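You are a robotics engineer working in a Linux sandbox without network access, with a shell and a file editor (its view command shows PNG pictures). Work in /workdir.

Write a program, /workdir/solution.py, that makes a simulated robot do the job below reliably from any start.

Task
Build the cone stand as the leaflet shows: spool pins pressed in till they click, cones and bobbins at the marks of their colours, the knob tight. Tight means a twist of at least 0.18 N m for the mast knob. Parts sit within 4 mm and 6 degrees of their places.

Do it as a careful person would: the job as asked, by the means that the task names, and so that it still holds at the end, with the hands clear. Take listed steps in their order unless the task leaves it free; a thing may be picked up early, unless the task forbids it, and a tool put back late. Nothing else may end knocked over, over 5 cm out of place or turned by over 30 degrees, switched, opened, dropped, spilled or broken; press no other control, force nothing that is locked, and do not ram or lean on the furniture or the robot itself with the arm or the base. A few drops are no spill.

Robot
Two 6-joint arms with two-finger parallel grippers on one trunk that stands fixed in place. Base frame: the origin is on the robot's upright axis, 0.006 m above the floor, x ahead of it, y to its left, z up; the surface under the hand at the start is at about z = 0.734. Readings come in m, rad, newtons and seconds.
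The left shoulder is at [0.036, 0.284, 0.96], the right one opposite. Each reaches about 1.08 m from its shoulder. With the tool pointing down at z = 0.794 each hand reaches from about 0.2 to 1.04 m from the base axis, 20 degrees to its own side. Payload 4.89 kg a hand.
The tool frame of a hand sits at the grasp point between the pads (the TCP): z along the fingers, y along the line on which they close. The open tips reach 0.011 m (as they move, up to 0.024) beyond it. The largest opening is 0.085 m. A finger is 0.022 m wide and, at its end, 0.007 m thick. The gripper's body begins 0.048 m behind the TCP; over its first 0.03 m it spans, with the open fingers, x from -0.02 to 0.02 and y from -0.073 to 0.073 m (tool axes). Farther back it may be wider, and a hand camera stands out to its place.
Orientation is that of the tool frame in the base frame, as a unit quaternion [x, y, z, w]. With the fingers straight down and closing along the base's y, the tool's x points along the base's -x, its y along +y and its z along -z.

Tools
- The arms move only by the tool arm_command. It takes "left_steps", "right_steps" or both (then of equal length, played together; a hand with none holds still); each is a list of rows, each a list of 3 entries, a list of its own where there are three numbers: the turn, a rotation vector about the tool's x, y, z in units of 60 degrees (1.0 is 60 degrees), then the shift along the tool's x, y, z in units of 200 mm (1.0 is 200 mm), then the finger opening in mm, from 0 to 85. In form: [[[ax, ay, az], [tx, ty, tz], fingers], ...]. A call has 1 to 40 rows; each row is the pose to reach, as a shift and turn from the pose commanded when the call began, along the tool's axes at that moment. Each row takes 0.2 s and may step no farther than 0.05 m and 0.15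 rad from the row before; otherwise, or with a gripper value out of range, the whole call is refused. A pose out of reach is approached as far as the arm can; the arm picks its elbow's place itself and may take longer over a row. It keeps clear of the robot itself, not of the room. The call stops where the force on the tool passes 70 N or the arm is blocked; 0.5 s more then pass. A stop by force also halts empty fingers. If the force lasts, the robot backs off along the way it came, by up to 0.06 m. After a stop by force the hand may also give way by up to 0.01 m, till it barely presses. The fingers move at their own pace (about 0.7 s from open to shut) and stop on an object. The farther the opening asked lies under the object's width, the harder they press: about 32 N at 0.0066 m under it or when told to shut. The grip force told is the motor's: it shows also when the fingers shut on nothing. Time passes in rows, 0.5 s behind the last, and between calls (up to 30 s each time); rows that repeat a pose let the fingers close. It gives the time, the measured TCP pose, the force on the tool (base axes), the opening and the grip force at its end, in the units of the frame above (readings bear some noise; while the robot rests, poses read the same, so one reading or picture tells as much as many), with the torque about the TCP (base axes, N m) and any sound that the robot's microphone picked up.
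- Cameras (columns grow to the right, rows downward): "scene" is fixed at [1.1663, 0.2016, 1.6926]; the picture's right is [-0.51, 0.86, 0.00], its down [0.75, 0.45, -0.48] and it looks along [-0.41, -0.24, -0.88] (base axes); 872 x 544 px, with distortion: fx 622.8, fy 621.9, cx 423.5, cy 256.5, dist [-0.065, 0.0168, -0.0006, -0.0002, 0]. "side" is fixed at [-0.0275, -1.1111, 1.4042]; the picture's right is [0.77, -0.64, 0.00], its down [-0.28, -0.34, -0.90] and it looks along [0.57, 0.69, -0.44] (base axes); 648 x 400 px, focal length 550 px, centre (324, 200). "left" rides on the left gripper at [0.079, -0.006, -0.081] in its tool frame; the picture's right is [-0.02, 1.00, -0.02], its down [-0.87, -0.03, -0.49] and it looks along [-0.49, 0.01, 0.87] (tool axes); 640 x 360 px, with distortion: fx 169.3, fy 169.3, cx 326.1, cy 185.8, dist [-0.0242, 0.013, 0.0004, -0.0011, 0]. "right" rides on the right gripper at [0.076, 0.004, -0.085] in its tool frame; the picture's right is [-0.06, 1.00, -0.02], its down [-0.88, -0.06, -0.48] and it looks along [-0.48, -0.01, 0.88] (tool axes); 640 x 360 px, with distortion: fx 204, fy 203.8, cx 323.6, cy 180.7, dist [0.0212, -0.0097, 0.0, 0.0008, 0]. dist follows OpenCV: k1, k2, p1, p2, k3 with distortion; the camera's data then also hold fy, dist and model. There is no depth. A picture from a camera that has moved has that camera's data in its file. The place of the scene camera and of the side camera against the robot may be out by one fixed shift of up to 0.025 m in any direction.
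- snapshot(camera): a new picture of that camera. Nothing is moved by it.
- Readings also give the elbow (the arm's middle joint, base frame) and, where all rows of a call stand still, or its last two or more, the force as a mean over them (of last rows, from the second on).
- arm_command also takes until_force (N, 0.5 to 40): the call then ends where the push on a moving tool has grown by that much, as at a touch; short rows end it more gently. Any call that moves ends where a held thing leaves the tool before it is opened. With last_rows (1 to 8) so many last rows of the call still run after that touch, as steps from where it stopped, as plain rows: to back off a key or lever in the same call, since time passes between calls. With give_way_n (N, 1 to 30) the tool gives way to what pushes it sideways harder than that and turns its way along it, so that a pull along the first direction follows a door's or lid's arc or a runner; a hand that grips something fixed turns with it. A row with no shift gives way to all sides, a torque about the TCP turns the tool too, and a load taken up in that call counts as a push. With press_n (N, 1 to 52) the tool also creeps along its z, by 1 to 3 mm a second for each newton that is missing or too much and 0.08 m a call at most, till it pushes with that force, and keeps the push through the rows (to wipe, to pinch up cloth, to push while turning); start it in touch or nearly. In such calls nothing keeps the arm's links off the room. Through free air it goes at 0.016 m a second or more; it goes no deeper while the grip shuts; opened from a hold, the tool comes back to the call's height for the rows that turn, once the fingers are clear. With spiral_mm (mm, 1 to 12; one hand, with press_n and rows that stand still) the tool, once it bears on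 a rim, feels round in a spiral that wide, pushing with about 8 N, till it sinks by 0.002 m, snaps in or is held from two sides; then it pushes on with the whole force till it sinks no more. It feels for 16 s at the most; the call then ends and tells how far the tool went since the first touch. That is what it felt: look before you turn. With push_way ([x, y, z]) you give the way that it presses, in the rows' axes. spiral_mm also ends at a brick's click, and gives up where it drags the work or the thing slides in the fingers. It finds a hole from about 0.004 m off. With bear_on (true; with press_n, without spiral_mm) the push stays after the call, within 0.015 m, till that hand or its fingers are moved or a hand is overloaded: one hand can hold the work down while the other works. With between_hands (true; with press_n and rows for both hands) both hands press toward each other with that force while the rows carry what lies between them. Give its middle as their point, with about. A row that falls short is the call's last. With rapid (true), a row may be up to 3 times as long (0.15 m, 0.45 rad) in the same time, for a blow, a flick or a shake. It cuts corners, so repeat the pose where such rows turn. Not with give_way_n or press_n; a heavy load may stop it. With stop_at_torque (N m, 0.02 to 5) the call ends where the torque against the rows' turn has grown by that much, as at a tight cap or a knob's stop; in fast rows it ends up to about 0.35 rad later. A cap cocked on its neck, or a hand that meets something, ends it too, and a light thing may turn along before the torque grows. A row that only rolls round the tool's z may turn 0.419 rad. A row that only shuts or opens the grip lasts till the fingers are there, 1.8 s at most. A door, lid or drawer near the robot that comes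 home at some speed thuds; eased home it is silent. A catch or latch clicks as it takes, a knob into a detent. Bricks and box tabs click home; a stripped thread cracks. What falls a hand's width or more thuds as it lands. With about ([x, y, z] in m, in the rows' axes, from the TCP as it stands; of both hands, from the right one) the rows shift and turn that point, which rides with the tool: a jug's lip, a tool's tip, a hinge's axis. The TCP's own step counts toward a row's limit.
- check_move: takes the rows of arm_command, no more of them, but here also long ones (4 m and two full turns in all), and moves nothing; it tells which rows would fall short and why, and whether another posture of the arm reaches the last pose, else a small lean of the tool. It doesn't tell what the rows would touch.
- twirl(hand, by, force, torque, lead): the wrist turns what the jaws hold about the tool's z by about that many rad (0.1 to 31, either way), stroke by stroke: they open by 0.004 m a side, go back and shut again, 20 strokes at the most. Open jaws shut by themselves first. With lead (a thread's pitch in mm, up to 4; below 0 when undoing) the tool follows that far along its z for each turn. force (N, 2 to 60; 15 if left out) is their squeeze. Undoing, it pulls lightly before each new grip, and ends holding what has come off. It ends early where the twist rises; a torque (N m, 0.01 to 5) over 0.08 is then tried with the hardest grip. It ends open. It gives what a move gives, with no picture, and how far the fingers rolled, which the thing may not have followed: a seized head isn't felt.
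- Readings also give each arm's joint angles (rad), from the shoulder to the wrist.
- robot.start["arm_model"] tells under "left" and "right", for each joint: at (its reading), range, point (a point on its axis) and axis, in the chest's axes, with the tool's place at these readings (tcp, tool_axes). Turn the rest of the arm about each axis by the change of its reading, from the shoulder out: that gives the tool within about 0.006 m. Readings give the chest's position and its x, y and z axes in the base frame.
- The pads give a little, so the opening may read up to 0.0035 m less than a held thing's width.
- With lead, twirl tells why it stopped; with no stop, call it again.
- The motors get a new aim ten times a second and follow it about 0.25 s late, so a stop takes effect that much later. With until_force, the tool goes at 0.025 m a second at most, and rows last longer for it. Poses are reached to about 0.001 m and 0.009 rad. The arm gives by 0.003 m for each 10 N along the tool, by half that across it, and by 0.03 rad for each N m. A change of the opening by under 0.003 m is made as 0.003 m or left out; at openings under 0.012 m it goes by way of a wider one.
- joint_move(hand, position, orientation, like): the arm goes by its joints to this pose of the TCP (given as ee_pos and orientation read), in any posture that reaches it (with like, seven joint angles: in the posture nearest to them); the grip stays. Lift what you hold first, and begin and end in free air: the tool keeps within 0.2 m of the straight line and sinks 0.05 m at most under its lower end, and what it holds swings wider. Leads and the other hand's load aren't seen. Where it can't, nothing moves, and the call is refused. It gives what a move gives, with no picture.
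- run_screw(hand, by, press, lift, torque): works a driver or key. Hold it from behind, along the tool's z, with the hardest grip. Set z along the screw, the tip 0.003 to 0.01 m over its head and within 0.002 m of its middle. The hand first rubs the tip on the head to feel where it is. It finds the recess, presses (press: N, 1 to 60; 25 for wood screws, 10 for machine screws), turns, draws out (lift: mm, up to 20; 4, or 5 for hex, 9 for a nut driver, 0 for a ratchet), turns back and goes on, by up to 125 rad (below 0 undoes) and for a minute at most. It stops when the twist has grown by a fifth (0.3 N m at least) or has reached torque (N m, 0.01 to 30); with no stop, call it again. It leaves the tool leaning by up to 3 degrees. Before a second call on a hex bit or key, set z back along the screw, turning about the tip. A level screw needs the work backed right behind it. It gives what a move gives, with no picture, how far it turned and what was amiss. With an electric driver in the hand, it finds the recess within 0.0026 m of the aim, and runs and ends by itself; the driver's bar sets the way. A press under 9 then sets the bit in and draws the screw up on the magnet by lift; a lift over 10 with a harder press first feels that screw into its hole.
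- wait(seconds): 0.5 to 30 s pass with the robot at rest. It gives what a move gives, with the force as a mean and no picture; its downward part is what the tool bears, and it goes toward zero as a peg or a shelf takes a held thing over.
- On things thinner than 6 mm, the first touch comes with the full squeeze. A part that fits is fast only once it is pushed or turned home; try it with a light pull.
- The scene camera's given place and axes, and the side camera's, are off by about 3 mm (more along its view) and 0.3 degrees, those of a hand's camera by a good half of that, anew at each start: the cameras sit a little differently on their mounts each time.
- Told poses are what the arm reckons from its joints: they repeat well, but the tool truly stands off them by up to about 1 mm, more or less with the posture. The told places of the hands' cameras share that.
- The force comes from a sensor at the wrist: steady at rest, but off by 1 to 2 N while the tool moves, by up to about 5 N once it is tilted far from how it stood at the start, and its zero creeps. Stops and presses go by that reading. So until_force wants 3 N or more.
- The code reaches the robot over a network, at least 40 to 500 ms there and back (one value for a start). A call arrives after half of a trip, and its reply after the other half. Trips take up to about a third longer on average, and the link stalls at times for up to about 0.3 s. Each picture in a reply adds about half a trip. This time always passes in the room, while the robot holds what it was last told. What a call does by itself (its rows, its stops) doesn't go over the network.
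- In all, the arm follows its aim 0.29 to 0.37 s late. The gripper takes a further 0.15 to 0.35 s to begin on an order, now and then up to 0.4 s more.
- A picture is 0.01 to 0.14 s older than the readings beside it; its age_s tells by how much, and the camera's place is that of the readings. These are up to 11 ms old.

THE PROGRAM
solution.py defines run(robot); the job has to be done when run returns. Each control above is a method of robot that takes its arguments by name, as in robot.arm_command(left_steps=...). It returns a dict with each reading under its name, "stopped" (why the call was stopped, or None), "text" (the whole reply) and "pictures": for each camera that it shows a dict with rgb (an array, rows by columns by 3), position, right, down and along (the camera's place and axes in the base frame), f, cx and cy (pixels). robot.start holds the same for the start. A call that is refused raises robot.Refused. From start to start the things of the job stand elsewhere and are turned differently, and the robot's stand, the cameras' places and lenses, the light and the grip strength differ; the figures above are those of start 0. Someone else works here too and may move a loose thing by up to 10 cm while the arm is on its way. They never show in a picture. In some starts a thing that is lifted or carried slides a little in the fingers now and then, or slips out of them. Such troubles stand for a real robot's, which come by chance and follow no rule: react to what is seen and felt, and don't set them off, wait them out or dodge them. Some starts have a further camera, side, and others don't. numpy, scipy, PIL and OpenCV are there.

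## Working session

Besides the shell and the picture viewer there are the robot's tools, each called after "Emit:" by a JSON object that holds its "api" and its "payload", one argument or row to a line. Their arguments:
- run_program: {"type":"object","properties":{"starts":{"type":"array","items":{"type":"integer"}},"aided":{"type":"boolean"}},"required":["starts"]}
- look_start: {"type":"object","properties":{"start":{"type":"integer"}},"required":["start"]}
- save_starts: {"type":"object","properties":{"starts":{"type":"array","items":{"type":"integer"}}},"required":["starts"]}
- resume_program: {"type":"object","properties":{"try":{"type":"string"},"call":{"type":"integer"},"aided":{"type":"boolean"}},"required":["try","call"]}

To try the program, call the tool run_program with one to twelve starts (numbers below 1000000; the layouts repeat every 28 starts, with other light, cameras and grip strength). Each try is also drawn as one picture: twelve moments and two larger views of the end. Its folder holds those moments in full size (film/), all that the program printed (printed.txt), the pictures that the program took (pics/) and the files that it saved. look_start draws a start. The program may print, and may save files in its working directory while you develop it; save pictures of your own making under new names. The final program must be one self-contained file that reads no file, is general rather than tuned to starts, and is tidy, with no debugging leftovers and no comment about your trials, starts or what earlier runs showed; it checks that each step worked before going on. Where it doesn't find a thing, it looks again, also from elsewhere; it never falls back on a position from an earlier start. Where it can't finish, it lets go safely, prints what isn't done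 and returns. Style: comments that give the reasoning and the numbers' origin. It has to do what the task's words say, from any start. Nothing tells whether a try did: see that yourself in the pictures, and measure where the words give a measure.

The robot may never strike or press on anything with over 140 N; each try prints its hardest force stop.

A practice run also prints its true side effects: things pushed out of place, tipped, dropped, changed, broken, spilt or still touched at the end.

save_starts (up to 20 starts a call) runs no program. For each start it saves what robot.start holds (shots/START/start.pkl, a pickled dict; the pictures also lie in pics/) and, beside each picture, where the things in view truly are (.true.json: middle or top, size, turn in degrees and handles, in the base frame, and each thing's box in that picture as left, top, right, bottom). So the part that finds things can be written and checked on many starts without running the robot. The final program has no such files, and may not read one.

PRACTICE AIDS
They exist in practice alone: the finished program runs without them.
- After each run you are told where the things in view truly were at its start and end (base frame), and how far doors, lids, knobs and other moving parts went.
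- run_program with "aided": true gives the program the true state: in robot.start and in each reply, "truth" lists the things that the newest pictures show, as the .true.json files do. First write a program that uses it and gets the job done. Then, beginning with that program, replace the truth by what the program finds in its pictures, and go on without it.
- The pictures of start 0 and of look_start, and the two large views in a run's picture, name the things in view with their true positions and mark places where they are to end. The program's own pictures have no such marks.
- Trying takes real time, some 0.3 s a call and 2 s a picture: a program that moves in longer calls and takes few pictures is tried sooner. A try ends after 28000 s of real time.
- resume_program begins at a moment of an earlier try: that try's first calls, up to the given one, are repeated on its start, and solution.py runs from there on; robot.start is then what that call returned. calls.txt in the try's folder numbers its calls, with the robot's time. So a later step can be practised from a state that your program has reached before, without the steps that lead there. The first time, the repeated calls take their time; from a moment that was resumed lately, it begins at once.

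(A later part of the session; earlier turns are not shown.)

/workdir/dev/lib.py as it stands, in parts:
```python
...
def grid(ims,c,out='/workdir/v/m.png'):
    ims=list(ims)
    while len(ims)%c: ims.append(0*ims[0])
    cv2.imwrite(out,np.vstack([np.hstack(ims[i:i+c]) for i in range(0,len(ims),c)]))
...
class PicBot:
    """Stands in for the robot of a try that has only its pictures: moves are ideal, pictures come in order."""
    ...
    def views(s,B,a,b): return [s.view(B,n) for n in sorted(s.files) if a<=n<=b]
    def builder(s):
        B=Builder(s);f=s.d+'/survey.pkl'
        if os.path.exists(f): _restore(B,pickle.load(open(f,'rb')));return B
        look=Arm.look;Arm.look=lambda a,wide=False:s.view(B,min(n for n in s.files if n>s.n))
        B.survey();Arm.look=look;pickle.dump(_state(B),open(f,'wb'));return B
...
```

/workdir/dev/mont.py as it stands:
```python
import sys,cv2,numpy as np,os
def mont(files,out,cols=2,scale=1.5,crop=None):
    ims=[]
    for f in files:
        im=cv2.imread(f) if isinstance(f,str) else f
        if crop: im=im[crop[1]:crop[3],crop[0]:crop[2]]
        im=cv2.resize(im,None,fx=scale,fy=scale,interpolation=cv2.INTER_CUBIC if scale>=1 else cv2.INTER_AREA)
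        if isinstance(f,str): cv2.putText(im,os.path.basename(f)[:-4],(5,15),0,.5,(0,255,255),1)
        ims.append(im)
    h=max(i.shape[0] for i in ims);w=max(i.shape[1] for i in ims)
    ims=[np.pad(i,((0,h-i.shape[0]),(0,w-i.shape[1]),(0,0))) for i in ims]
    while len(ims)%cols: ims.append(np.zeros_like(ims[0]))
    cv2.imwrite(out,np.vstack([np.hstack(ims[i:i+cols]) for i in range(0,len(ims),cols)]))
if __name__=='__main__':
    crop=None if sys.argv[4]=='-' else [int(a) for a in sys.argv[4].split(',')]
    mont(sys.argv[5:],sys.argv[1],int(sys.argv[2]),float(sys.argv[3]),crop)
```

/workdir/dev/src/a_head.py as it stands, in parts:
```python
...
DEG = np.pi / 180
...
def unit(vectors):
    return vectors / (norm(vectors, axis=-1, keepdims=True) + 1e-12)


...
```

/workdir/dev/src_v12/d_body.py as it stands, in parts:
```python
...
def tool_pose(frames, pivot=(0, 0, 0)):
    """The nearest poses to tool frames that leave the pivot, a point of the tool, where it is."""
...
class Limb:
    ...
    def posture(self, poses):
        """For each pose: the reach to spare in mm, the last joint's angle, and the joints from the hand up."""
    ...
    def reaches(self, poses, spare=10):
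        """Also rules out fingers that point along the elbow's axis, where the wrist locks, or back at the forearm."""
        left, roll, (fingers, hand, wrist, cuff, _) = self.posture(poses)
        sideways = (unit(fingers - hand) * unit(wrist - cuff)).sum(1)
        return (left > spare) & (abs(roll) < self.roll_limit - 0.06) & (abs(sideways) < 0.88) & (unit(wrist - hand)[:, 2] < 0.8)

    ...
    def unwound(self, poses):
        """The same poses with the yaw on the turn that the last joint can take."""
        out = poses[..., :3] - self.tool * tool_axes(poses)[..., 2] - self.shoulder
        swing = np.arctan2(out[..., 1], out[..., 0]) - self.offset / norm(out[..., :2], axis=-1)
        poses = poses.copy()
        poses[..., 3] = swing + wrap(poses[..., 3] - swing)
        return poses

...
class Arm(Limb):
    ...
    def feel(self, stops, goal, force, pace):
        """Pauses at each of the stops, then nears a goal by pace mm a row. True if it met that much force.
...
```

Emit:
{"api": "run_program", "payload": {
  "starts": [254,257,258,259,260,261,262,263,264,265]
}}

```text
start 254: the program ran to its end; ended at 1150 s after 442 calls; force stops 0; side effects: none; picture: runs/039_start254/film.png
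truly, at the start (base frame, m): cone stand foot middle [0.829, 0.042, 0.756], turned -82.0 degrees; cone holder middle [0.774, -0.251, 0.752], turned 58.0 degrees; thread cone middle [0.67, 0.319, 0.782], turned -122.0 degrees; cone holder middle [0.807, -0.35, 0.752], turned -54.0 degrees; thread cone middle [0.92, 0.331, 0.782], turned -60.0 degrees; cone holder middle [0.973, 0.031, 0.752], turned 111.0 degrees; thread cone middle [0.865, 0.242, 0.782], turned 86.0 degrees; cone holder middle [0.677, -0.251, 0.752], turned -43.0 degrees; thread cone middle [0.759, 0.258, 0.782], turned 107.0 degrees; wound bobbin middle [0.702, 0.046, 0.741], turned 44.0 degrees; wound bobbin middle [0.658, 0.148, 0.741], turned 95.0 degrees; guide mast middle [0.917, -0.303, 0.828], turned 100.0 degrees; thread guide bar middle [0.762, 0.513, 0.743], turned -101.0 degrees; spool pin middle [0.89, -0.15, 0.775], turned -65.0 degrees; spool pin middle [0.897, -0.187, 0.775], turned 111.0 degrees; spool pin middle [0.903, -0.223, 0.775], turned -166.0 degrees
truly, at the end (base frame, m): cone stand foot middle [0.829, 0.042, 0.756], turned -82.0 degrees; cone holder middle [0.841, -0.065, 0.78], turned 111.0 degrees; thread cone middle [0.812, 0.15, 0.813], turned -174.0 degrees; cone holder middle [0.812, 0.15, 0.78], turned -136.0 degrees; thread cone middle [0.822, 0.077, 0.813], turned -112.0 degrees; cone holder middle [0.822, 0.077, 0.78], turned -135.0 degrees; thread cone middle [0.831, 0.006, 0.813], turned 64.0 degrees; cone holder middle [0.831, 0.006, 0.78], turned 10.0 degrees; thread cone middle [0.841, -0.066, 0.813], turned -140.0 degrees; wound bobbin middle [0.769, 0.107, 0.754], turned 37.0 degrees; wound bobbin middle [0.789, -0.036, 0.754], turned 88.0 degrees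; guide mast middle [0.878, 0.049, 0.836], turned 97.0 degrees; thread guide bar middle [0.878, 0.049, 0.907], turned -86.0 degrees; spool pin middle [0.822, 0.078, 0.783], turned 98.0 degrees; spool pin middle [0.841, -0.066, 0.783], turned -41.0 degrees; spool pin middle [0.812, 0.15, 0.783], turned -58.0 degrees
Setback: the cradle is not where it was
The cone stand is built.

start 257: the program ran to its end; ended at 731 s after 332 calls; force stops 1, the hardest at 83 N; side effects: none; picture: runs/039_start257/film.png
truly, at the start (base frame, m): cone stand foot middle [0.831, -0.01, 0.764], turned -108.0 degrees; cone holder middle [0.683, -0.166, 0.759], turned -79.0 degrees; thread cone middle [0.77, 0.2, 0.791], turned 150.0 degrees; cone holder middle [0.991, -0.264, 0.759], turned -22.0 degrees; thread cone middle [0.898, 0.273, 0.791], turned -81.0 degrees; cone holder middle [0.979, -0.095, 0.759], turned -114.0 degrees; thread cone middle [0.672, 0.259, 0.791], turned -79.0 degrees; cone holder middle [0.712, -0.304, 0.759], turned 128.0 degrees; thread cone middle [0.827, 0.281, 0.791], turned -72.0 degrees; wound bobbin middle [0.703, 0.002, 0.748], turned 53.0 degrees; wound bobbin middle [0.701, 0.046, 0.748], turned 16.0 degrees; guide mast middle [0.794, -0.376, 0.839], turned 38.0 degrees; thread guide bar middle [0.905, 0.436, 0.75], turned -16.0 degrees; spool pin middle [0.92, -0.277, 0.783], turned 153.0 degrees; spool pin middle [0.89, -0.301, 0.783], turned -121.0 degrees; spool pin middle [0.86, -0.324, 0.783], turned -128.0 degrees
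truly, at the end (base frame, m): cone stand foot middle [0.831, -0.01, 0.764], turned -108.0 degrees; cone holder middle [0.84, 0.026, 0.788], turned -22.0 degrees; thread cone middle [0.864, 0.097, 0.823], turned -168.0 degrees; cone holder middle [0.794, -0.116, 0.788], turned -25.0 degrees; thread cone middle [0.84, 0.026, 0.823], turned -98.0 degrees; cone holder middle [0.817, -0.045, 0.788], turned -86.0 degrees; thread cone middle [0.817, -0.045, 0.823], turned 23.0 degrees; cone holder middle [0.865, 0.097, 0.788], turned -25.0 degrees; thread cone middle [0.794, -0.116, 0.823], turned 29.0 degrees; wound bobbin middle [0.805, 0.078, 0.762], turned 65.0 degrees; wound bobbin middle [0.758, -0.065, 0.762], turned -2.0 degrees; guide mast middle [0.736, -0.423, 0.766], turned -142.0 degrees; thread guide bar middle [0.905, 0.436, 0.75], turned -16.0 degrees; spool pin middle [0.794, -0.116, 0.792], turned 157.0 degrees; spool pin middle [0.865, 0.098, 0.792], turned -177.0 degrees; spool pin middle [0.817, -0.045, 0.792], turned -110.0 degrees
Setback: a move was refused: the rows must be a list of 1 to 40 entries
Setback: a move was refused: the rows must be a list of 1 to 40 entries
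Setback: a move was refused: the rows must be a list of 1 to 40 entries
Setback: a move was refused: the rows must be a list of 1 to 40 entries
Setback: a move was refused: the rows must be a list of 1 to 40 entries
Setback: a move was refused: the rows must be a list of 1 to 40 entries
Setback: a move was refused: the rows must be a list of 1 to 40 entries
Setback: a move was refused: the rows must be a list of 1 to 40 entries
Setback: a move was refused: the rows must be a list of 1 to 40 entries
Setback: a move was refused: the rows must be a list of 1 to 40 entries
Setback: a move was refused: the rows must be a list of 1 to 40 entries
Stopped: Setback('a move was refused: the rows must be a list of 1 to 40 entries')
Setback: the right arm was stopped: stopped in row 3 (right hand): the force on the tool passed its limit at 83 N (the readings are from after the stop); the commanded pose is now the measured one
Not done: mast not placed, bar not placed, knob not placed, no last check

start 258: the program ran to its end; ended at 1613 s after 571 calls; force stops 0; side effects: wj guide was dropped, not set down; picture: runs/039_start258/film.png
truly, at the start (base frame, m): cone stand foot middle [0.82, -0.218, 0.764], turned -102.0 degrees; cone holder middle [0.666, -0.197, 0.759], turned 15.0 degrees; thread cone middle [0.874, 0.067, 0.793], turned -147.0 degrees; cone holder middle [0.768, -0.604, 0.759], turned 85.0 degrees; thread cone middle [0.672, -0.027, 0.793], turned 157.0 degrees; cone holder middle [0.866, -0.45, 0.759], turned -120.0 degrees; thread cone middle [0.668, 0.065, 0.793], turned 69.0 degrees; cone holder middle [1.03, -0.552, 0.759], turned -155.0 degrees; thread cone middle [0.764, 0.101, 0.793], turned -75.0 degrees; wound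 bobbin middle [0.609, -0.015, 0.747], turned 82.0 degrees; wound bobbin middle [0.599, -0.065, 0.747], turned -2.0 degrees; guide mast middle [0.947, -0.562, 0.844], turned 80.0 degrees; thread guide bar middle [0.88, 0.298, 0.747], turned 161.0 degrees; spool pin middle [0.976, -0.391, 0.785], turned -179.0 degrees; spool pin middle [0.969, -0.432, 0.785], turned 130.0 degrees; spool pin middle [0.962, -0.473, 0.785], turned 92.0 degrees
truly, at the end (base frame, m): cone stand foot middle [0.82, -0.218, 0.764], turned -102.0 degrees; cone holder middle [0.792, -0.335, 0.79], turned 33.0 degrees; thread cone middle [0.843, -0.099, 0.828], turned 81.0 degrees; cone holder middle [0.809, -0.256, 0.79], turned 147.0 degrees; thread cone middle [0.825, -0.178, 0.828], turned 174.0 degrees; cone holder middle [0.825, -0.178, 0.79], turned -78.0 degrees; thread cone middle [0.808, -0.256, 0.828], turned 73.0 degrees; cone holder middle [0.844, -0.1, 0.79], turned -168.0 degrees; thread cone middle [0.791, -0.335, 0.828], turned -105.0 degrees; wound bobbin middle [0.782, -0.127, 0.761], turned 85.0 degrees; wound bobbin middle [0.748, -0.285, 0.761], turned -14.0 degrees; guide mast middle [0.874, -0.229, 0.853], turned 78.0 degrees; thread guide bar middle [0.79, 0.037, 0.751], turned -166.0 degrees; spool pin middle [0.825, -0.178, 0.794], turned 179.0 degrees; spool pin middle [0.792, -0.336, 0.794], turned 143.0 degrees; spool pin middle [0.843, -0.1, 0.794], turned 120.0 degrees
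Setback: the bar slipped out of the fingers
Setback: the fingers shut to 12 mm on the bar, not to 20
Setback: the fingers shut to 12 mm on the bar, not to 20
Setback: the bar is not where it was
Setback: the bar is not where it was
Setback: no hand can get at the next bar or its place
Setback: the fingers met something 5 mm short of the bar
Setback: the fingers met something 14 mm short of the bar
Setback: the fingers shut to 12 mm on the bar, not to 20
Setback: the fingers shut to 0 mm on the bar, not to 20
Stopped: Setback('the fingers shut to 0 mm on the bar, not to 20')
Not done: bar not placed, knob not placed, no last check

start 259: the program ran to its end; ended at 1245 s after 489 calls; force stops 0; side effects: none; picture: runs/039_start259/film.png
truly, at the start (base frame, m): cone stand foot middle [0.811, 0.034, 0.752], turned -91.0 degrees; cone holder middle [0.679, 0.222, 0.748], turned -35.0 degrees; thread cone middle [0.624, 0.333, 0.778], turned 21.0 degrees; cone holder middle [0.707, -0.151, 0.748], turned 129.0 degrees; thread cone middle [0.704, 0.314, 0.778], turned -1.0 degrees; cone holder middle [0.783, -0.203, 0.748], turned -48.0 degrees; thread cone middle [0.812, 0.342, 0.778], turned -51.0 degrees; cone holder middle [0.714, -0.281, 0.748], turned 95.0 degrees; thread cone middle [0.906, 0.305, 0.778], turned -87.0 degrees; wound bobbin middle [0.58, 0.212, 0.737], turned -146.0 degrees; wound bobbin middle [0.652, 0.075, 0.737], turned 26.0 degrees; guide mast middle [0.996, -0.341, 0.824], turned 132.0 degrees; thread guide bar middle [0.81, 0.454, 0.745], turned 175.0 degrees; spool pin middle [0.892, -0.226, 0.771], turned -11.0 degrees; spool pin middle [0.917, -0.253, 0.771], turned 139.0 degrees; spool pin middle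 [0.942, -0.281, 0.771], turned -8.0 degrees
truly, at the end (base frame, m): cone stand foot middle [0.811, 0.034, 0.752], turned -91.0 degrees; cone holder middle [0.81, 0.07, 0.776], turned -127.0 degrees; thread cone middle [0.812, 0.143, 0.81], turned 5.0 degrees; cone holder middle [0.811, 0.142, 0.776], turned 113.0 degrees; thread cone middle [0.81, 0.071, 0.81], turned -62.0 degrees; cone holder middle [0.808, -0.003, 0.776], turned -4.0 degrees; thread cone middle [0.808, -0.003, 0.81], turned -112.0 degrees; cone holder middle [0.806, -0.076, 0.776], turned 139.0 degrees; thread cone middle [0.805, -0.075, 0.81], turned -149.0 degrees; wound bobbin middle [0.763, 0.107, 0.75], turned -162.0 degrees; wound bobbin middle [0.758, -0.037, 0.75], turned 11.0 degrees; guide mast middle [0.861, 0.032, 0.833], turned 87.0 degrees; thread guide bar middle [0.861, 0.032, 0.904], turned -95.0 degrees; spool pin middle [0.812, 0.143, 0.779], turned 50.0 degrees; spool pin middle [0.808, -0.003, 0.779], turned -39.0 degrees; spool pin middle [0.806, -0.075, 0.779], turned 53.0 degrees
Setback: the blue cone is not where it was
Setback: the blue cone is not where it was
The cone stand is built.

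start 260: the program ran to its end; ended at 1196 s after 453 calls; force stops 0; side effects: none; picture: runs/039_start260/film.png
truly, at the start (base frame, m): cone stand foot middle [0.876, -0.181, 0.756], turned -100.0 degrees; cone holder middle [0.666, -0.275, 0.751], turned 128.0 degrees; thread cone middle [0.704, 0.147, 0.784], turned 60.0 degrees; cone holder middle [0.706, -0.432, 0.751], turned -80.0 degrees; thread cone middle [0.96, 0.049, 0.784], turned -103.0 degrees; cone holder middle [1.018, -0.162, 0.751], turned 173.0 degrees; thread cone middle [0.823, 0.147, 0.784], turned 70.0 degrees; cone holder middle [0.952, -0.399, 0.751], turned -72.0 degrees; thread cone middle [0.835, 0.03, 0.784], turned -96.0 degrees; wound bobbin middle [0.68, -0.011, 0.74], turned -72.0 degrees; wound bobbin middle [0.783, -0.116, 0.74], turned -30.0 degrees; guide mast middle [0.805, -0.591, 0.834], turned 83.0 degrees; thread guide bar middle [0.767, -0.021, 0.74], turned 85.0 degrees; spool pin middle [0.825, -0.425, 0.777], turned -165.0 degrees; spool pin middle [0.82, -0.465, 0.777], turned 5.0 degrees; spool pin middle [0.815, -0.504, 0.777], turned -76.0 degrees
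truly, at the end (base frame, m): cone stand foot middle [0.876, -0.181, 0.756], turned -100.0 degrees; cone holder middle [0.894, -0.065, 0.782], turned 159.0 degrees; thread cone middle [0.893, -0.065, 0.818], turned 51.0 degrees; cone holder middle [0.853, -0.296, 0.782], turned -30.0 degrees; thread cone middle [0.881, -0.142, 0.818], turned -38.0 degrees; cone holder middle [0.881, -0.142, 0.782], turned -122.0 degrees; thread cone middle [0.867, -0.219, 0.818], turned 135.0 degrees; cone holder middle [0.867, -0.219, 0.782], turned -38.0 degrees; thread cone middle [0.852, -0.295, 0.818], turned -60.0 degrees; wound bobbin middle [0.837, -0.095, 0.754], turned -82.0 degrees; wound bobbin middle [0.808, -0.248, 0.754], turned -26.0 degrees; guide mast middle [0.929, -0.191, 0.843], turned 78.0 degrees; thread guide bar middle [0.929, -0.191, 0.92], turned -103.0 degrees; spool pin middle [0.895, -0.065, 0.786], turned -49.0 degrees; spool pin middle [0.852, -0.296, 0.786], turned -74.0 degrees; spool pin middle [0.881, -0.142, 0.786], turned 27.0 degrees
The cone stand is built.

start 261: the program ran to its end; ended at 1226 s after 450 calls; force stops 0; side effects: none; picture: runs/039_start261/film.png
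truly, at the start (base frame, m): cone stand foot middle [0.84, -0.053, 0.766], turned -100.0 degrees; cone holder middle [0.811, -0.327, 0.762], turned 94.0 degrees; thread cone middle [0.821, 0.199, 0.795], turned 79.0 degrees; cone holder middle [0.742, -0.427, 0.762], turned -100.0 degrees; thread cone middle [1.018, 0.196, 0.795], turned 163.0 degrees; cone holder middle [0.703, -0.538, 0.762], turned 119.0 degrees; thread cone middle [0.917, 0.176, 0.795], turned -106.0 degrees; cone holder middle [0.668, -0.219, 0.762], turned -145.0 degrees; thread cone middle [0.638, 0.135, 0.795], turned 73.0 degrees; wound bobbin middle [0.602, 0.088, 0.75], turned 168.0 degrees; wound bobbin middle [0.686, 0.026, 0.75], turned 12.0 degrees; guide mast middle [0.93, -0.5, 0.845], turned 97.0 degrees; thread guide bar middle [0.846, 0.362, 0.75], turned -20.0 degrees; spool pin middle [0.91, -0.333, 0.787], turned 108.0 degrees; spool pin middle [0.915, -0.373, 0.787], turned -61.0 degrees; spool pin middle [0.92, -0.413, 0.787], turned 86.0 degrees
truly, at the end (base frame, m): cone stand foot middle [0.84, -0.053, 0.766], turned -100.0 degrees; cone holder middle [0.845, -0.014, 0.792], turned 130.0 degrees; thread cone middle [0.858, 0.064, 0.829], turned 68.0 degrees; cone holder middle [0.817, -0.169, 0.792], turned -49.0 degrees; thread cone middle [0.845, -0.014, 0.829], turned 78.0 degrees; cone holder middle [0.83, -0.091, 0.792], turned 170.0 degrees; thread cone middle [0.83, -0.091, 0.829], turned -176.0 degrees; cone holder middle [0.858, 0.064, 0.792], turned -94.0 degrees; thread cone middle [0.817, -0.169, 0.829], turned 93.0 degrees; wound bobbin middle [0.8, 0.034, 0.764], turned 144.0 degrees; wound bobbin middle [0.771, -0.121, 0.764], turned 2.0 degrees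; guide mast middle [0.893, -0.063, 0.854], turned 78.0 degrees; thread guide bar middle [0.893, -0.063, 0.931], turned -103.0 degrees; spool pin middle [0.844, -0.014, 0.796], turned -149.0 degrees; spool pin middle [0.83, -0.092, 0.796], turned -138.0 degrees; spool pin middle [0.858, 0.063, 0.796], turned 173.0 degrees
The cone stand is built.

start 262: the program ran to its end; ended at 1684 s after 602 calls; force stops 0; side effects: none; picture: runs/039_start262/film.png
truly, at the start (base frame, m): cone stand foot middle [0.817, -0.071, 0.763], turned -103.0 degrees; cone holder middle [0.682, -0.279, 0.759], turned -134.0 degrees; thread cone middle [0.958, 0.123, 0.791], turned 138.0 degrees; cone holder middle [0.633, -0.385, 0.759], turned 133.0 degrees; thread cone middle [0.636, 0.243, 0.791], turned -31.0 degrees; cone holder middle [0.921, -0.223, 0.759], turned -12.0 degrees; thread cone middle [0.834, 0.177, 0.791], turned -121.0 degrees; cone holder middle [0.795, -0.337, 0.759], turned 16.0 degrees; thread cone middle [0.737, 0.245, 0.791], turned -34.0 degrees; wound bobbin middle [0.572, 0.011, 0.747], turned 35.0 degrees; wound bobbin middle [0.667, 0.076, 0.747], turned 15.0 degrees; guide mast middle [0.866, -0.465, 0.841], turned 58.0 degrees; thread guide bar middle [0.907, 0.324, 0.754], turned 172.0 degrees; spool pin middle [0.955, -0.324, 0.783], turned 55.0 degrees; spool pin middle [0.933, -0.358, 0.783], turned -65.0 degrees; spool pin middle [0.912, -0.392, 0.783], turned -162.0 degrees
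truly, at the end (base frame, m): cone stand foot middle [0.817, -0.071, 0.763], turned -103.0 degrees; cone holder middle [0.841, 0.044, 0.789], turned -108.0 degrees; thread cone middle [0.84, 0.044, 0.825], turned 140.0 degrees; cone holder middle [0.824, -0.033, 0.789], turned 179.0 degrees; thread cone middle [0.823, -0.033, 0.825], turned -28.0 degrees; cone holder middle [0.807, -0.108, 0.789], turned 20.0 degrees; thread cone middle [0.806, -0.108, 0.825], turned -13.0 degrees; cone holder middle [0.788, -0.184, 0.789], turned 50.0 degrees; thread cone middle [0.788, -0.185, 0.825], turned -13.0 degrees; wound bobbin middle [0.782, 0.018, 0.761], turned 21.0 degrees; wound bobbin middle [0.746, -0.134, 0.761], turned 3.0 degrees; guide mast middle [0.869, -0.083, 0.85], turned 77.0 degrees; thread guide bar middle [0.694, 0.08, 0.751], turned -162.0 degrees; spool pin middle [0.842, 0.043, 0.793], turned 74.0 degrees; spool pin middle [0.788, -0.184, 0.793], turned -32.0 degrees; spool pin middle [0.806, -0.108, 0.793], turned -23.0 degrees
Setback: the green cone slipped out of the fingers
Setback: the blue cone slipped out of the fingers
Setback: the bar slipped out of the fingers
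Setback: the fingers shut to 12 mm on the bar, not to 19
Setback: the bar is not where it was
Setback: no hand can get at the next bar or its place
Setback: no hand can get at the next bar or its place
Setback: the fingers shut to 12 mm on the bar, not to 19
Setback: the bar is not where it was
Setback: the fingers met something 18 mm short of the bar
Setback: the bar is not where it was
Setback: the fingers met something 7 mm short of the bar
Stopped: Setback('the fingers met something 7 mm short of the bar')
Not done: bar not placed, knob not placed, no last check

start 263: the program ran to its end; ended at 1255 s after 473 calls; force stops 0; side effects: none; picture: runs/039_start263/film.png
truly, at the start (base frame, m): cone stand foot middle [0.848, -0.207, 0.76], turned -83.0 degrees; cone holder middle [0.686, -0.38, 0.756], turned 76.0 degrees; thread cone middle [0.895, 0.043, 0.789], turned -3.0 degrees; cone holder middle [0.725, -0.543, 0.756], turned 35.0 degrees; thread cone middle [0.617, -0.048, 0.789], turned -97.0 degrees; cone holder middle [1.002, -0.507, 0.756], turned 155.0 degrees; thread cone middle [0.659, 0.126, 0.789], turned -137.0 degrees; cone holder middle [0.713, -0.683, 0.756], turned 168.0 degrees; thread cone middle [0.779, 0.143, 0.789], turned -82.0 degrees; wound bobbin middle [0.596, -0.397, 0.744], turned 64.0 degrees; wound bobbin middle [0.794, -0.007, 0.744], turned -28.0 degrees; guide mast middle [0.881, -0.582, 0.839], turned 97.0 degrees; thread guide bar middle [0.98, 0.221, 0.744], turned 136.0 degrees; spool pin middle [0.854, -0.408, 0.781], turned 152.0 degrees; spool pin middle [0.864, -0.447, 0.781], turned -141.0 degrees; spool pin middle [0.875, -0.486, 0.781], turned -159.0 degrees
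truly, at the end (base frame, m): cone stand foot middle [0.848, -0.207, 0.76], turned -83.0 degrees; cone holder middle [0.83, -0.09, 0.786], turned 142.0 degrees; thread cone middle [0.83, -0.089, 0.823], turned -10.0 degrees; cone holder middle [0.851, -0.246, 0.786], turned 12.0 degrees; thread cone middle [0.841, -0.169, 0.823], turned -60.0 degrees; cone holder middle [0.86, -0.324, 0.786], turned -48.0 degrees; thread cone middle [0.85, -0.245, 0.823], turned 141.0 degrees; cone holder middle [0.841, -0.169, 0.786], turned -109.0 degrees; thread cone middle [0.861, -0.324, 0.823], turned -164.0 degrees; wound bobbin middle [0.784, -0.136, 0.758], turned 86.0 degrees; wound bobbin middle [0.804, -0.291, 0.758], turned -50.0 degrees; guide mast middle [0.902, -0.2, 0.848], turned 96.0 degrees; thread guide bar middle [0.902, -0.2, 0.925], turned -86.0 degrees; spool pin middle [0.831, -0.09, 0.79], turned 54.0 degrees; spool pin middle [0.86, -0.324, 0.79], turned 106.0 degrees; spool pin middle [0.851, -0.246, 0.79], turned -74.0 degrees
Setback: the pin slipped out of the fingers
The cone stand is built.

start 264: the program ran to its end; ended at 1036 s after 427 calls; force stops 0; side effects: none; picture: runs/039_start264/film.png
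truly, at the start (base frame, m): cone stand foot middle [0.825, -0.247, 0.769], turned -103.0 degrees; cone holder middle [0.63, -0.332, 0.765], turned 170.0 degrees; thread cone middle [0.82, 0.089, 0.796], turned -113.0 degrees; cone holder middle [0.931, -0.668, 0.765], turned 153.0 degrees; thread cone middle [0.688, -0.124, 0.796], turned -2.0 degrees; cone holder middle [0.952, -0.449, 0.765], turned 101.0 degrees; thread cone middle [0.97, -0.036, 0.796], turned -1.0 degrees; cone holder middle [0.676, -0.665, 0.765], turned -86.0 degrees; thread cone middle [0.68, 0.041, 0.796], turned -124.0 degrees; wound bobbin middle [0.628, -0.081, 0.754], turned -67.0 degrees; wound bobbin middle [0.67, -0.302, 0.754], turned 59.0 degrees; guide mast middle [0.721, -0.553, 0.843], turned 48.0 degrees; thread guide bar middle [0.776, 0.215, 0.766], turned 4.0 degrees; spool pin middle [0.844, -0.448, 0.789], turned -31.0 degrees; spool pin middle [0.818, -0.475, 0.789], turned 1.0 degrees; spool pin middle [0.792, -0.502, 0.789], turned 120.0 degrees
truly, at the end (base frame, m): cone stand foot middle [0.825, -0.247, 0.769], turned -103.0 degrees; cone holder middle [0.814, -0.282, 0.794], turned -157.0 degrees; thread cone middle [0.847, -0.139, 0.828], turned -96.0 degrees; cone holder middle [0.847, -0.139, 0.794], turned -130.0 degrees; thread cone middle [0.83, -0.21, 0.828], turned 30.0 degrees; cone holder middle [0.83, -0.21, 0.794], turned 149.0 degrees; thread cone middle [0.814, -0.282, 0.828], turned -164.0 degrees; cone holder middle [0.797, -0.353, 0.794], turned -22.0 degrees; thread cone middle [0.797, -0.353, 0.828], turned -152.0 degrees; wound bobbin middle [0.79, -0.163, 0.768], turned -65.0 degrees; wound bobbin middle [0.757, -0.307, 0.768], turned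 33.0 degrees; guide mast middle [0.874, -0.258, 0.852], turned 77.0 degrees; thread guide bar middle [0.873, -0.258, 0.924], turned 76.0 degrees; spool pin middle [0.798, -0.354, 0.797], turned -75.0 degrees; spool pin middle [0.847, -0.138, 0.797], turned -27.0 degrees; spool pin middle [0.83, -0.21, 0.797], turned 121.0 degrees
The cone stand is built.

start 265: the program ran to its end; ended at 1258 s after 460 calls; force stops 0; side effects: none; picture: runs/039_start265/film.png
truly, at the start (base frame, m): cone stand foot middle [0.815, -0.145, 0.755], turned -89.0 degrees; cone holder middle [0.708, -0.334, 0.75], turned 12.0 degrees; thread cone middle [0.912, 0.09, 0.785], turned -164.0 degrees; cone holder middle [0.983, -0.601, 0.75], turned 35.0 degrees; thread cone middle [0.668, 0.068, 0.785], turned -91.0 degrees; cone holder middle [0.623, -0.425, 0.75], turned 149.0 degrees; thread cone middle [0.752, 0.151, 0.785], turned -85.0 degrees; cone holder middle [0.898, -0.496, 0.75], turned 54.0 degrees; thread cone middle [0.805, 0.074, 0.785], turned 107.0 degrees; wound bobbin middle [0.683, -0.082, 0.738], turned 56.0 degrees; wound bobbin middle [0.618, -0.19, 0.738], turned 154.0 degrees; guide mast middle [0.818, -0.575, 0.839], turned 106.0 degrees; thread guide bar middle [0.934, 0.291, 0.747], turned -149.0 degrees; spool pin middle [0.769, -0.402, 0.777], turned -161.0 degrees; spool pin middle [0.781, -0.444, 0.777], turned 29.0 degrees; spool pin middle [0.793, -0.485, 0.777], turned 91.0 degrees
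truly, at the end (base frame, m): cone stand foot middle [0.815, -0.145, 0.755], turned -89.0 degrees; cone holder middle [0.812, -0.187, 0.782], turned 55.0 degrees; thread cone middle [0.811, -0.019, 0.822], turned 167.0 degrees; cone holder middle [0.811, -0.019, 0.782], turned 127.0 degrees; thread cone middle [0.811, -0.104, 0.822], turned -60.0 degrees; cone holder middle [0.814, -0.271, 0.782], turned -160.0 degrees; thread cone middle [0.812, -0.188, 0.822], turned -84.0 degrees; cone holder middle [0.811, -0.104, 0.782], turned 72.0 degrees; thread cone middle [0.815, -0.271, 0.822], turned 20.0 degrees; wound bobbin middle [0.755, -0.063, 0.753], turned 57.0 degrees; wound bobbin middle [0.757, -0.229, 0.753], turned 141.0 degrees; guide mast middle [0.872, -0.145, 0.848], turned 89.0 degrees; thread guide bar middle [0.872, -0.145, 0.93], turned 88.0 degrees; spool pin middle [0.812, -0.103, 0.787], turned -133.0 degrees; spool pin middle [0.811, -0.02, 0.787], turned 119.0 degrees; spool pin middle [0.813, -0.187, 0.787], turned 167.0 degrees
Setback: the blue cone slipped out of the fingers
The cone stand is built.
```

```bash
cd /workdir
ls runs/039_start257; tail -22 runs/039_start257/calls.txt | cut -c1-220; ls runs/039_start257/pics | tail -8; ls runs/039_start257/film
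```

```text
calls.txt
film
film.png
pics
printed.txt
solution.py
300 696.0 s arm_command
301 696.0 s snapshot
302 697.6 s arm_command
303 699.4 s arm_command
304 699.4 s snapshot
305 701.1 s arm_command
306 702.9 s arm_command
307 702.9 s snapshot
308 704.6 s arm_command
309 706.4 s arm_command
310 706.4 s snapshot
311 708.1 s arm_command
312 713.4 s arm_command
313 714.9 s arm_command
314 716.1 s arm_command
315 719.8 s arm_command
316 720.9 s arm_command
317 722.1 s arm_command
318 723.6 s arm_command
319 725.3 s arm_command
320 729.0 s arm_command
321 730.6 s arm_command
339_right.json
339_right.png
342_right.json
342_right.png
345_right.json
345_right.png
348_right.json
348_right.png
00_0s.png
01_27s.png
02_76s.png
03_101s.png
04_169s.png
05_207s.png
06_266s.png
07_322s.png
08_409s.png
09_513s.png
10_607s.png
11_731s.png
```

View /workdir/runs/039_start257/film.png

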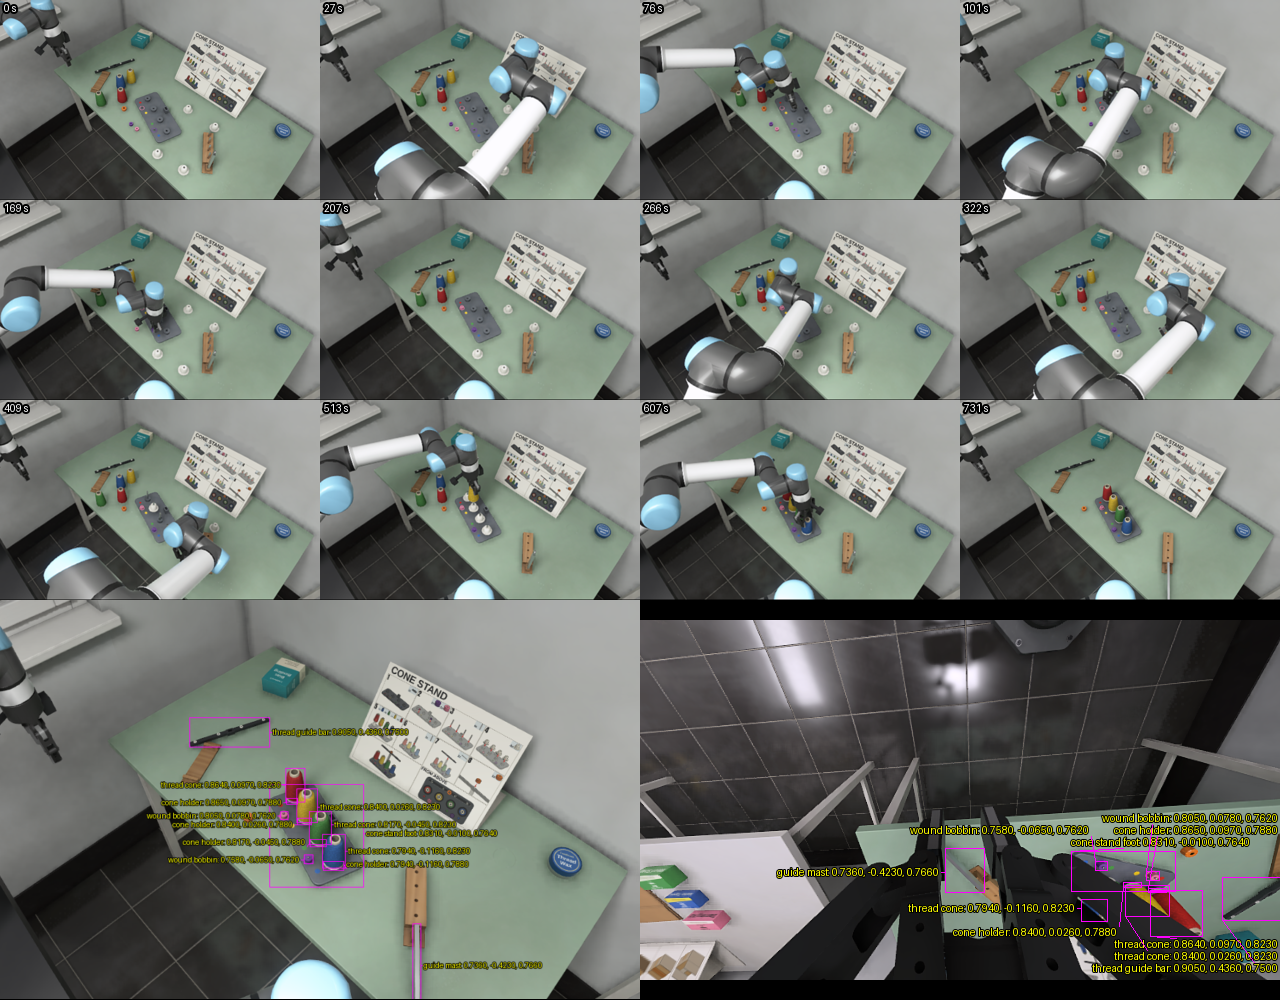

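View /workdir/runs/039_start258/film.png

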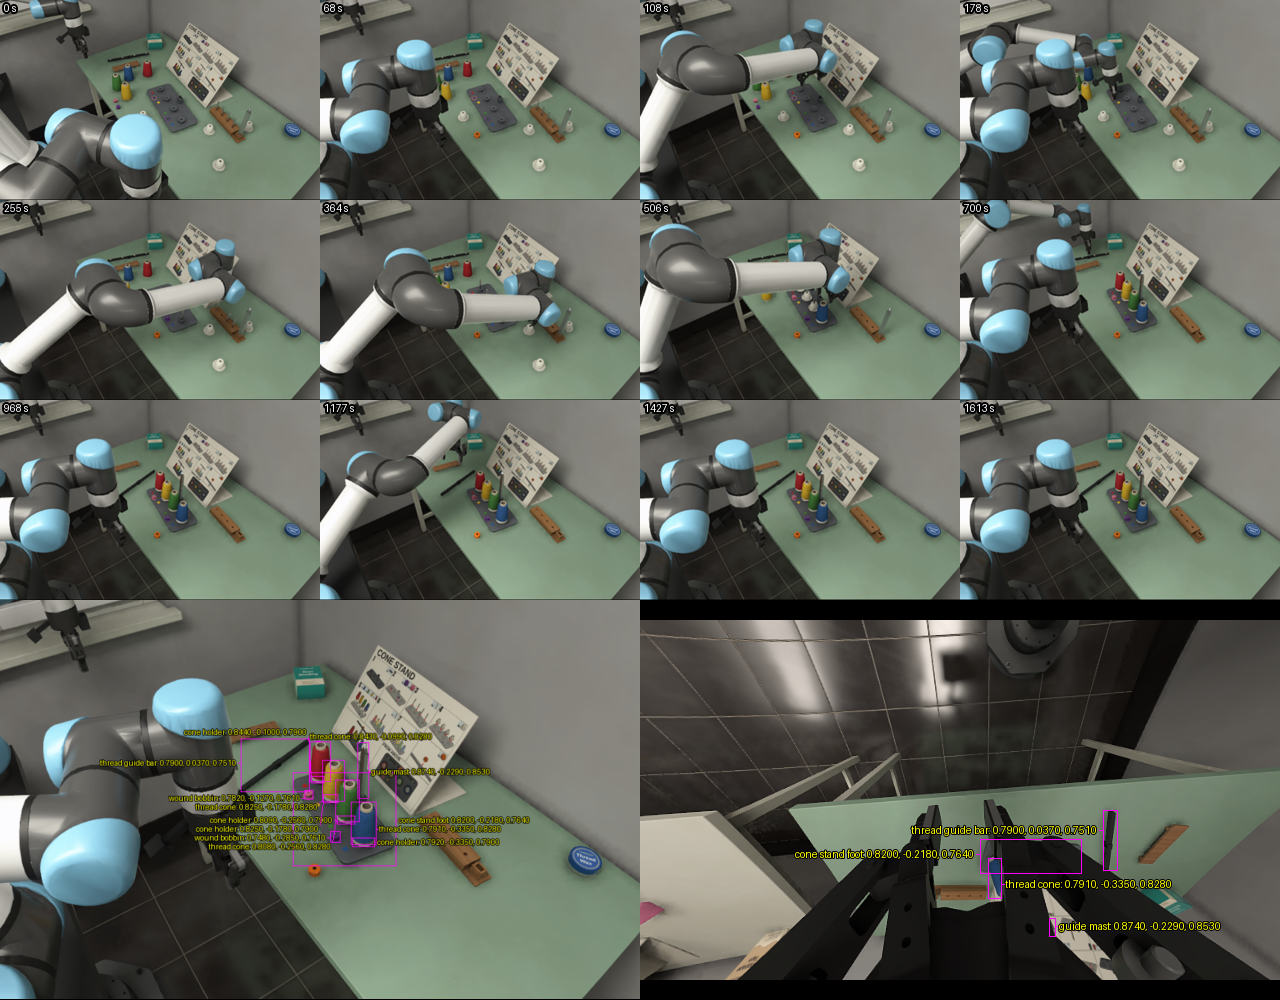

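```bash
cd /workdir && sed -n 77,130p dev/lib.py; sed -n 262,300p runs/039_start257/calls.txt | tr '\n' ';'; cat runs/039_start257/pics/348_right.json; ls shots/257 2>&1
```

```text
    cv2.imwrite(out,np.vstack([np.hstack(ims[i:i+c]) for i in range(0,len(ims),c)]))
def first_truth(r,upto=30):
    T=[]
    for n,name,kw,o in r.rec[:upto]:
        for t in o.get('truth') or []:
            if not any(u['name']==t['name'] and norm(np.array(u['centre'])-t['centre'])<.003 for u in T): T.append(t)
    return T
def drop_cases(pattern):
    """(run, call of the slip, kind, truth or None, extra overview calls, close calls)"""
    out=[]
    for d in sorted(glob.glob('/workdir/runs/'+pattern)):
        d=os.path.basename(d);L=open(f'/workdir/runs/{d}/log.txt').read();r=Replay(d)
        for m in re.finditer(r'\[(\d+) \d+s\] SETBACK the (.*) slipped.*\n(.*)',L):
            n=int(m[1]);kind=m[2].split()[-1];ns=[k for k in r.files if k>n];extra=ns[:12] if 'EXTRA' in m[3] else [];close=ns[len(extra):len(extra)+3]
            k=max(k for k in r.states if k<n);sel=lambda i:[u for u in r.rec[i][3].get('truth') or [] if NAMES.get(kind,'?') in u['name']]
            new=[u for u in sel(close[0]-1) if all(norm(np.array(u['centre'])-w['centre'])>.0015 for w in sel(k-1))] if close else []
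            later=[u for u in sel(close[-1]-1)] if new else []
            drift=min(norm(np.array(u['centre'])-new[0]['centre']) for u in later)*1e3 if new else 0
            out.append(dict(run=d,n=n,name=m[2],kind=kind,truth=new[0] if new else None,extra=extra,close=close,state=k,drift=drift))
    return out
def drop_scene(c):
    """Builder as it was right after the slip."""
    r=Replay(c['run']);B=state_at(r,c['state']);S=B.scene;kw,o=r.rec[c['n']-1][2:];sd='left' if 'left_steps' in kw else 'right'
    g=[x[3] for x in r.rec[c['state']:c['n']] if x[1]!='snapshot' and x[3][sd+'_grasp_force']>10][0]
    part=min([t for t in S.loose() if str(t)==c['name']],key=lambda t:norm(t.middle[:2]-1e3*np.array(g[sd+'_ee_pos'][:2])))
    part.former=part.frame
    part.attach(None,told_tool(o,sd)@inv(told_tool(g,sd))@part.frame);part.airborne=part.lost=True
    S.earlier_views=[view_at(r,B,n) for n in sorted(r.files)[:12]]
    return r,B,part
import json
class PicBot:
    """Stands in for the robot of a try that has only its pictures: moves are ideal, pictures come in order."""
    class Refused(Exception): pass
    def __init__(s,run):
        s.d='/workdir/runs/'+run;s.start=pickle.load(open('/workdir/shots/%s/start.pkl'%run.split('start')[1],'rb'));s.now={k:v for k,v in s.start.items() if k!='pictures'};s.now['stopped']=None
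        s.files={int(os.path.basename(f).split('_')[0]):f for f in glob.glob(s.d+'/pics/*.png')};del s.files[0];s.n=0
    def put(s,side,T): s.now={**s.now,side+'_ee_pos':list(T[:3,3]/1e3),side+'_orientation':list(Rotation.from_matrix(T[:3,:3]).as_quat())}
    def arm_command(s,**kw):
        side='left' if 'left_steps' in kw else 'right';row=kw[side+'_steps'][-1]
        s.put(side,told_tool(s.now,side)@frame(200*np.array(row[1]),np.array(row[0])*60*DEG));s.now[side+'_gripper_width']=row[2]/1e3;return s.now
    def view(s,B,n,width=85):
        f=s.files[n];s.n=n;p=json.load(open(f[:-4]+'.json'));p['rgb']=cv2.imread(f)[:,:,::-1].copy();arm=B.arms['right' in f]
        T=told_camera(p)@inv(arm.mount)@arm.pad_error
        return View(p,told_camera(p)@arm.camera_error,arm.side,[x.moved(T) for x in finger_solids(width)],T)
    def views(s,B,a,b): return [s.view(B,n) for n in sorted(s.files) if a<=n<=b]
    def builder(s):
        B=Builder(s);f=s.d+'/survey.pkl'
        if os.path.exists(f): _restore(B,pickle.load(open(f,'rb')));return B
        look=Arm.look;Arm.look=lambda a,wide=False:s.view(B,min(n for n in s.files if n>s.n))
        B.survey();Arm.look=look;pickle.dump(_state(B),open(f,'wb'));return B
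def seat_all(B,kinds):
    S=B.scene
    for kind in kinds:
        for seat in B.seats_for(kind):
262 637.6 s snapshot;263 640.0 s arm_command;264 640.0 s snapshot;265 642.4 s arm_command;266 642.5 s snapshot;267 645.9 s arm_command;268 645.9 s snapshot;269 648.3 s arm_command;270 648.4 s snapshot;271 650.8 s arm_command;272 650.8 s snapshot;273 658.6 s arm_command;274 658.6 s snapshot;275 663.2 s arm_command;276 664.7 s arm_command;277 666.4 s arm_command;278 671.7 s arm_command;279 673.0 s arm_command;280 673.0 s snapshot;281 674.6 s arm_command;282 676.3 s arm_command;283 676.4 s snapshot;284 678.0 s arm_command;285 679.8 s arm_command;286 679.8 s snapshot;287 681.3 s arm_command;288 683.0 s arm_command;289 683.0 s snapshot;290 684.5 s arm_command;291 686.2 s arm_command;292 686.2 s snapshot;293 687.8 s arm_command;294 689.4 s arm_command;295 689.5 s snapshot;296 691.1 s arm_command;297 692.8 s arm_command;298 692.9 s snapshot;299 694.4 s arm_command;300 696.0 s arm_command;{"position": [0.8885, 0.0143, 1.0551], "right": [0.9262, -0.3757, -0.0331], "down": [-0.3644, -0.914, 0.1782], "along": [-0.0973, -0.153, -0.9834], "f": 195.7, "cx": 304.4, "cy": 177.7, "fy": 195.9, "dist": [0.0095, -0.0022, -0.0013, -0.0006, 0], "model": "radial", "age_s": 0.028}ls: cannot access 'shots/257': No such file or directory
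```

Emit:
{"api": "save_starts", "payload": {
  "starts": [257,258,262]
}}

```text
shots/257: start.pkl, pics/000_scene.true.json, pics/000_right.true.json, pics/000_left.true.json, pics/000_side.true.json
shots/258: start.pkl, pics/000_scene.true.json, pics/000_right.true.json, pics/000_left.true.json, pics/000_side.true.json
shots/262: start.pkl, pics/000_scene.true.json, pics/000_right.true.json, pics/000_left.true.json, pics/000_side.true.json
```

```bash
cd /workdir && sed -n 130,150p dev/lib.py; cat > dev/c257.py <<'E'
import warnings;warnings.simplefilter('ignore')
exec(open('/workdir/dev/lib.py').read())
r=PicBot('039_start257');B=r.builder();S=B.scene;arm=B.arms[1]
if __name__=='__main__':
    print(arm.roll_limit,r.start['arm_model']['right']['range'])
    V=r.views(B,305,348)
    for v in V:
        p=arm.unwound(tool_pose(v.tool));sp,roll,J=arm.posture(p[None])
        print(p[:3].round(1),(p[3:]/DEG).round(1),'y-axis z %.3f'%v.tool[2,1],'spare %.0f roll %.2f'%(sp[0],roll[0]),arm.reaches(p[None]),'side %.2f'%(unit(J[0]-J[1])*unit(J[2]-J[3])).sum())
    grid([cv2.resize(v.rgb[:,:,::-1],(480,270)) for v in [V[-12],V[-11],V[-10],V[-1]]],2)
E
timeout 550 python dev/c257.py
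```

```text
        for seat in B.seats_for(kind):
            part=[t for t in S.loose() if seat.takes(t)][0];S.seats.append(seat);seat.fill(part);seat.clinch()
def all_surveys():
    runs={}
    for d in sorted(os.listdir('/workdir/runs')):
        k=int(d[:3])
        if k>=13 and k not in (21,27,28,29,30) and (os.path.exists(f'/workdir/runs/{d}/rec.pkl') or os.path.exists('/workdir/shots/'+d.split('start')[1])): runs[d.split('start')[1]]=d
    return sorted(runs.values())
def first_views(run):
    if os.path.exists(f'/workdir/runs/{run}/rec.pkl'):
        r=Replay(run);B=Builder(r);return B,[view_at(r,B,n) for n in sorted(r.files)[:12]]
    r=PicBot(run);B=Builder(r);return B,[r.view(B,n) for n in sorted(r.files)[:12]]
def with_foot(run):
    B,V=first_views(run);S=B.scene;f=f'/workdir/runs/{run}/foot.pkl'
    if not os.path.exists(f): S.find_foot(V);pickle.dump((S.scale,S.foot.frame),open(f,'wb'))
    S.scale,P=pickle.load(open(f,'rb'));S.table=P[2,3];S.foot=Thing('foot',None,shapes_of('foot',S.scale)[0]);S.foot.frame,S.foot.lost=P,False;S.things=[S.foot]
    return S,V
3.05433 [[-2.96706, 2.96706], [-1.65806, 1.95477], [0.0, 0.0], [0.03491, 2.86234], [-1.15192, 4.76475], [-2.96706, 2.96706], [-3.05433, 3.05433]]
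[ 859.3 -200.2 1020.1] [ 0.  -0.3] y-axis z -0.000 spare 37 roll 0.11 [ True] side 0.00
[ 719.6 -200.3 1019.6] [0.  0.1] y-axis z 0.002 spare 162 roll 0.13 [ True] side -0.00
[ 569.7 -199.7 1020.4] [0.  0.1] y-axis z 0.001 spare 284 roll 0.16 [ True] side -0.00
[ 796.1 -372.7  980.2] [ 38.1 -18.1] y-axis z -0.001 spare 72 roll -0.69 [ True] side -0.20
[878.3 -30.6 955.2] [-108.8  -18.1] y-axis z 0.004 spare 42 roll 2.15 [ True] side 0.26
[877.8 -30.8 955.4] [-108.2  -17.7] y-axis z 0.001 spare 41 roll 2.13 [ True] side 0.26
[878.2 -30.7 954.8] [-108.6  -18.2] y-axis z -0.001 spare 43 roll 2.14 [ True] side 0.27
[877.8 -30.7 955.3] [-108.6  -18. ] y-axis z 0.007 spare 42 roll 2.14 [ True] side 0.26
[878.9 -31.  955.3] [-108.1  -18.2] y-axis z -0.001 spare 41 roll 2.13 [ True] side 0.27
[878.4 -31.3 955. ] [-108.7  -18. ] y-axis z -0.003 spare 42 roll 2.14 [ True] side 0.26
[877.9 -30.3 955.5] [-108.3  -17.8] y-axis z 0.003 spare 41 roll 2.14 [ True] side 0.26
[878.2 -31.2 955.4] [-108.7  -18.3] y-axis z -0.000 spare 43 roll 2.14 [ True] side 0.27
[878.6 -30.6 955.5] [-108.2  -17.8] y-axis z -0.004 spare 40 roll 2.13 [ True] side 0.26
[877.8 -30.7 955.3] [-108.1  -17.7] y-axis z 0.001 spare 41 roll 2.13 [ True] side 0.26
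[878.2 -30.  955.4] [-108.1  -18. ] y-axis z 0.003 spare 41 roll 2.13 [ True] side 0.27
```

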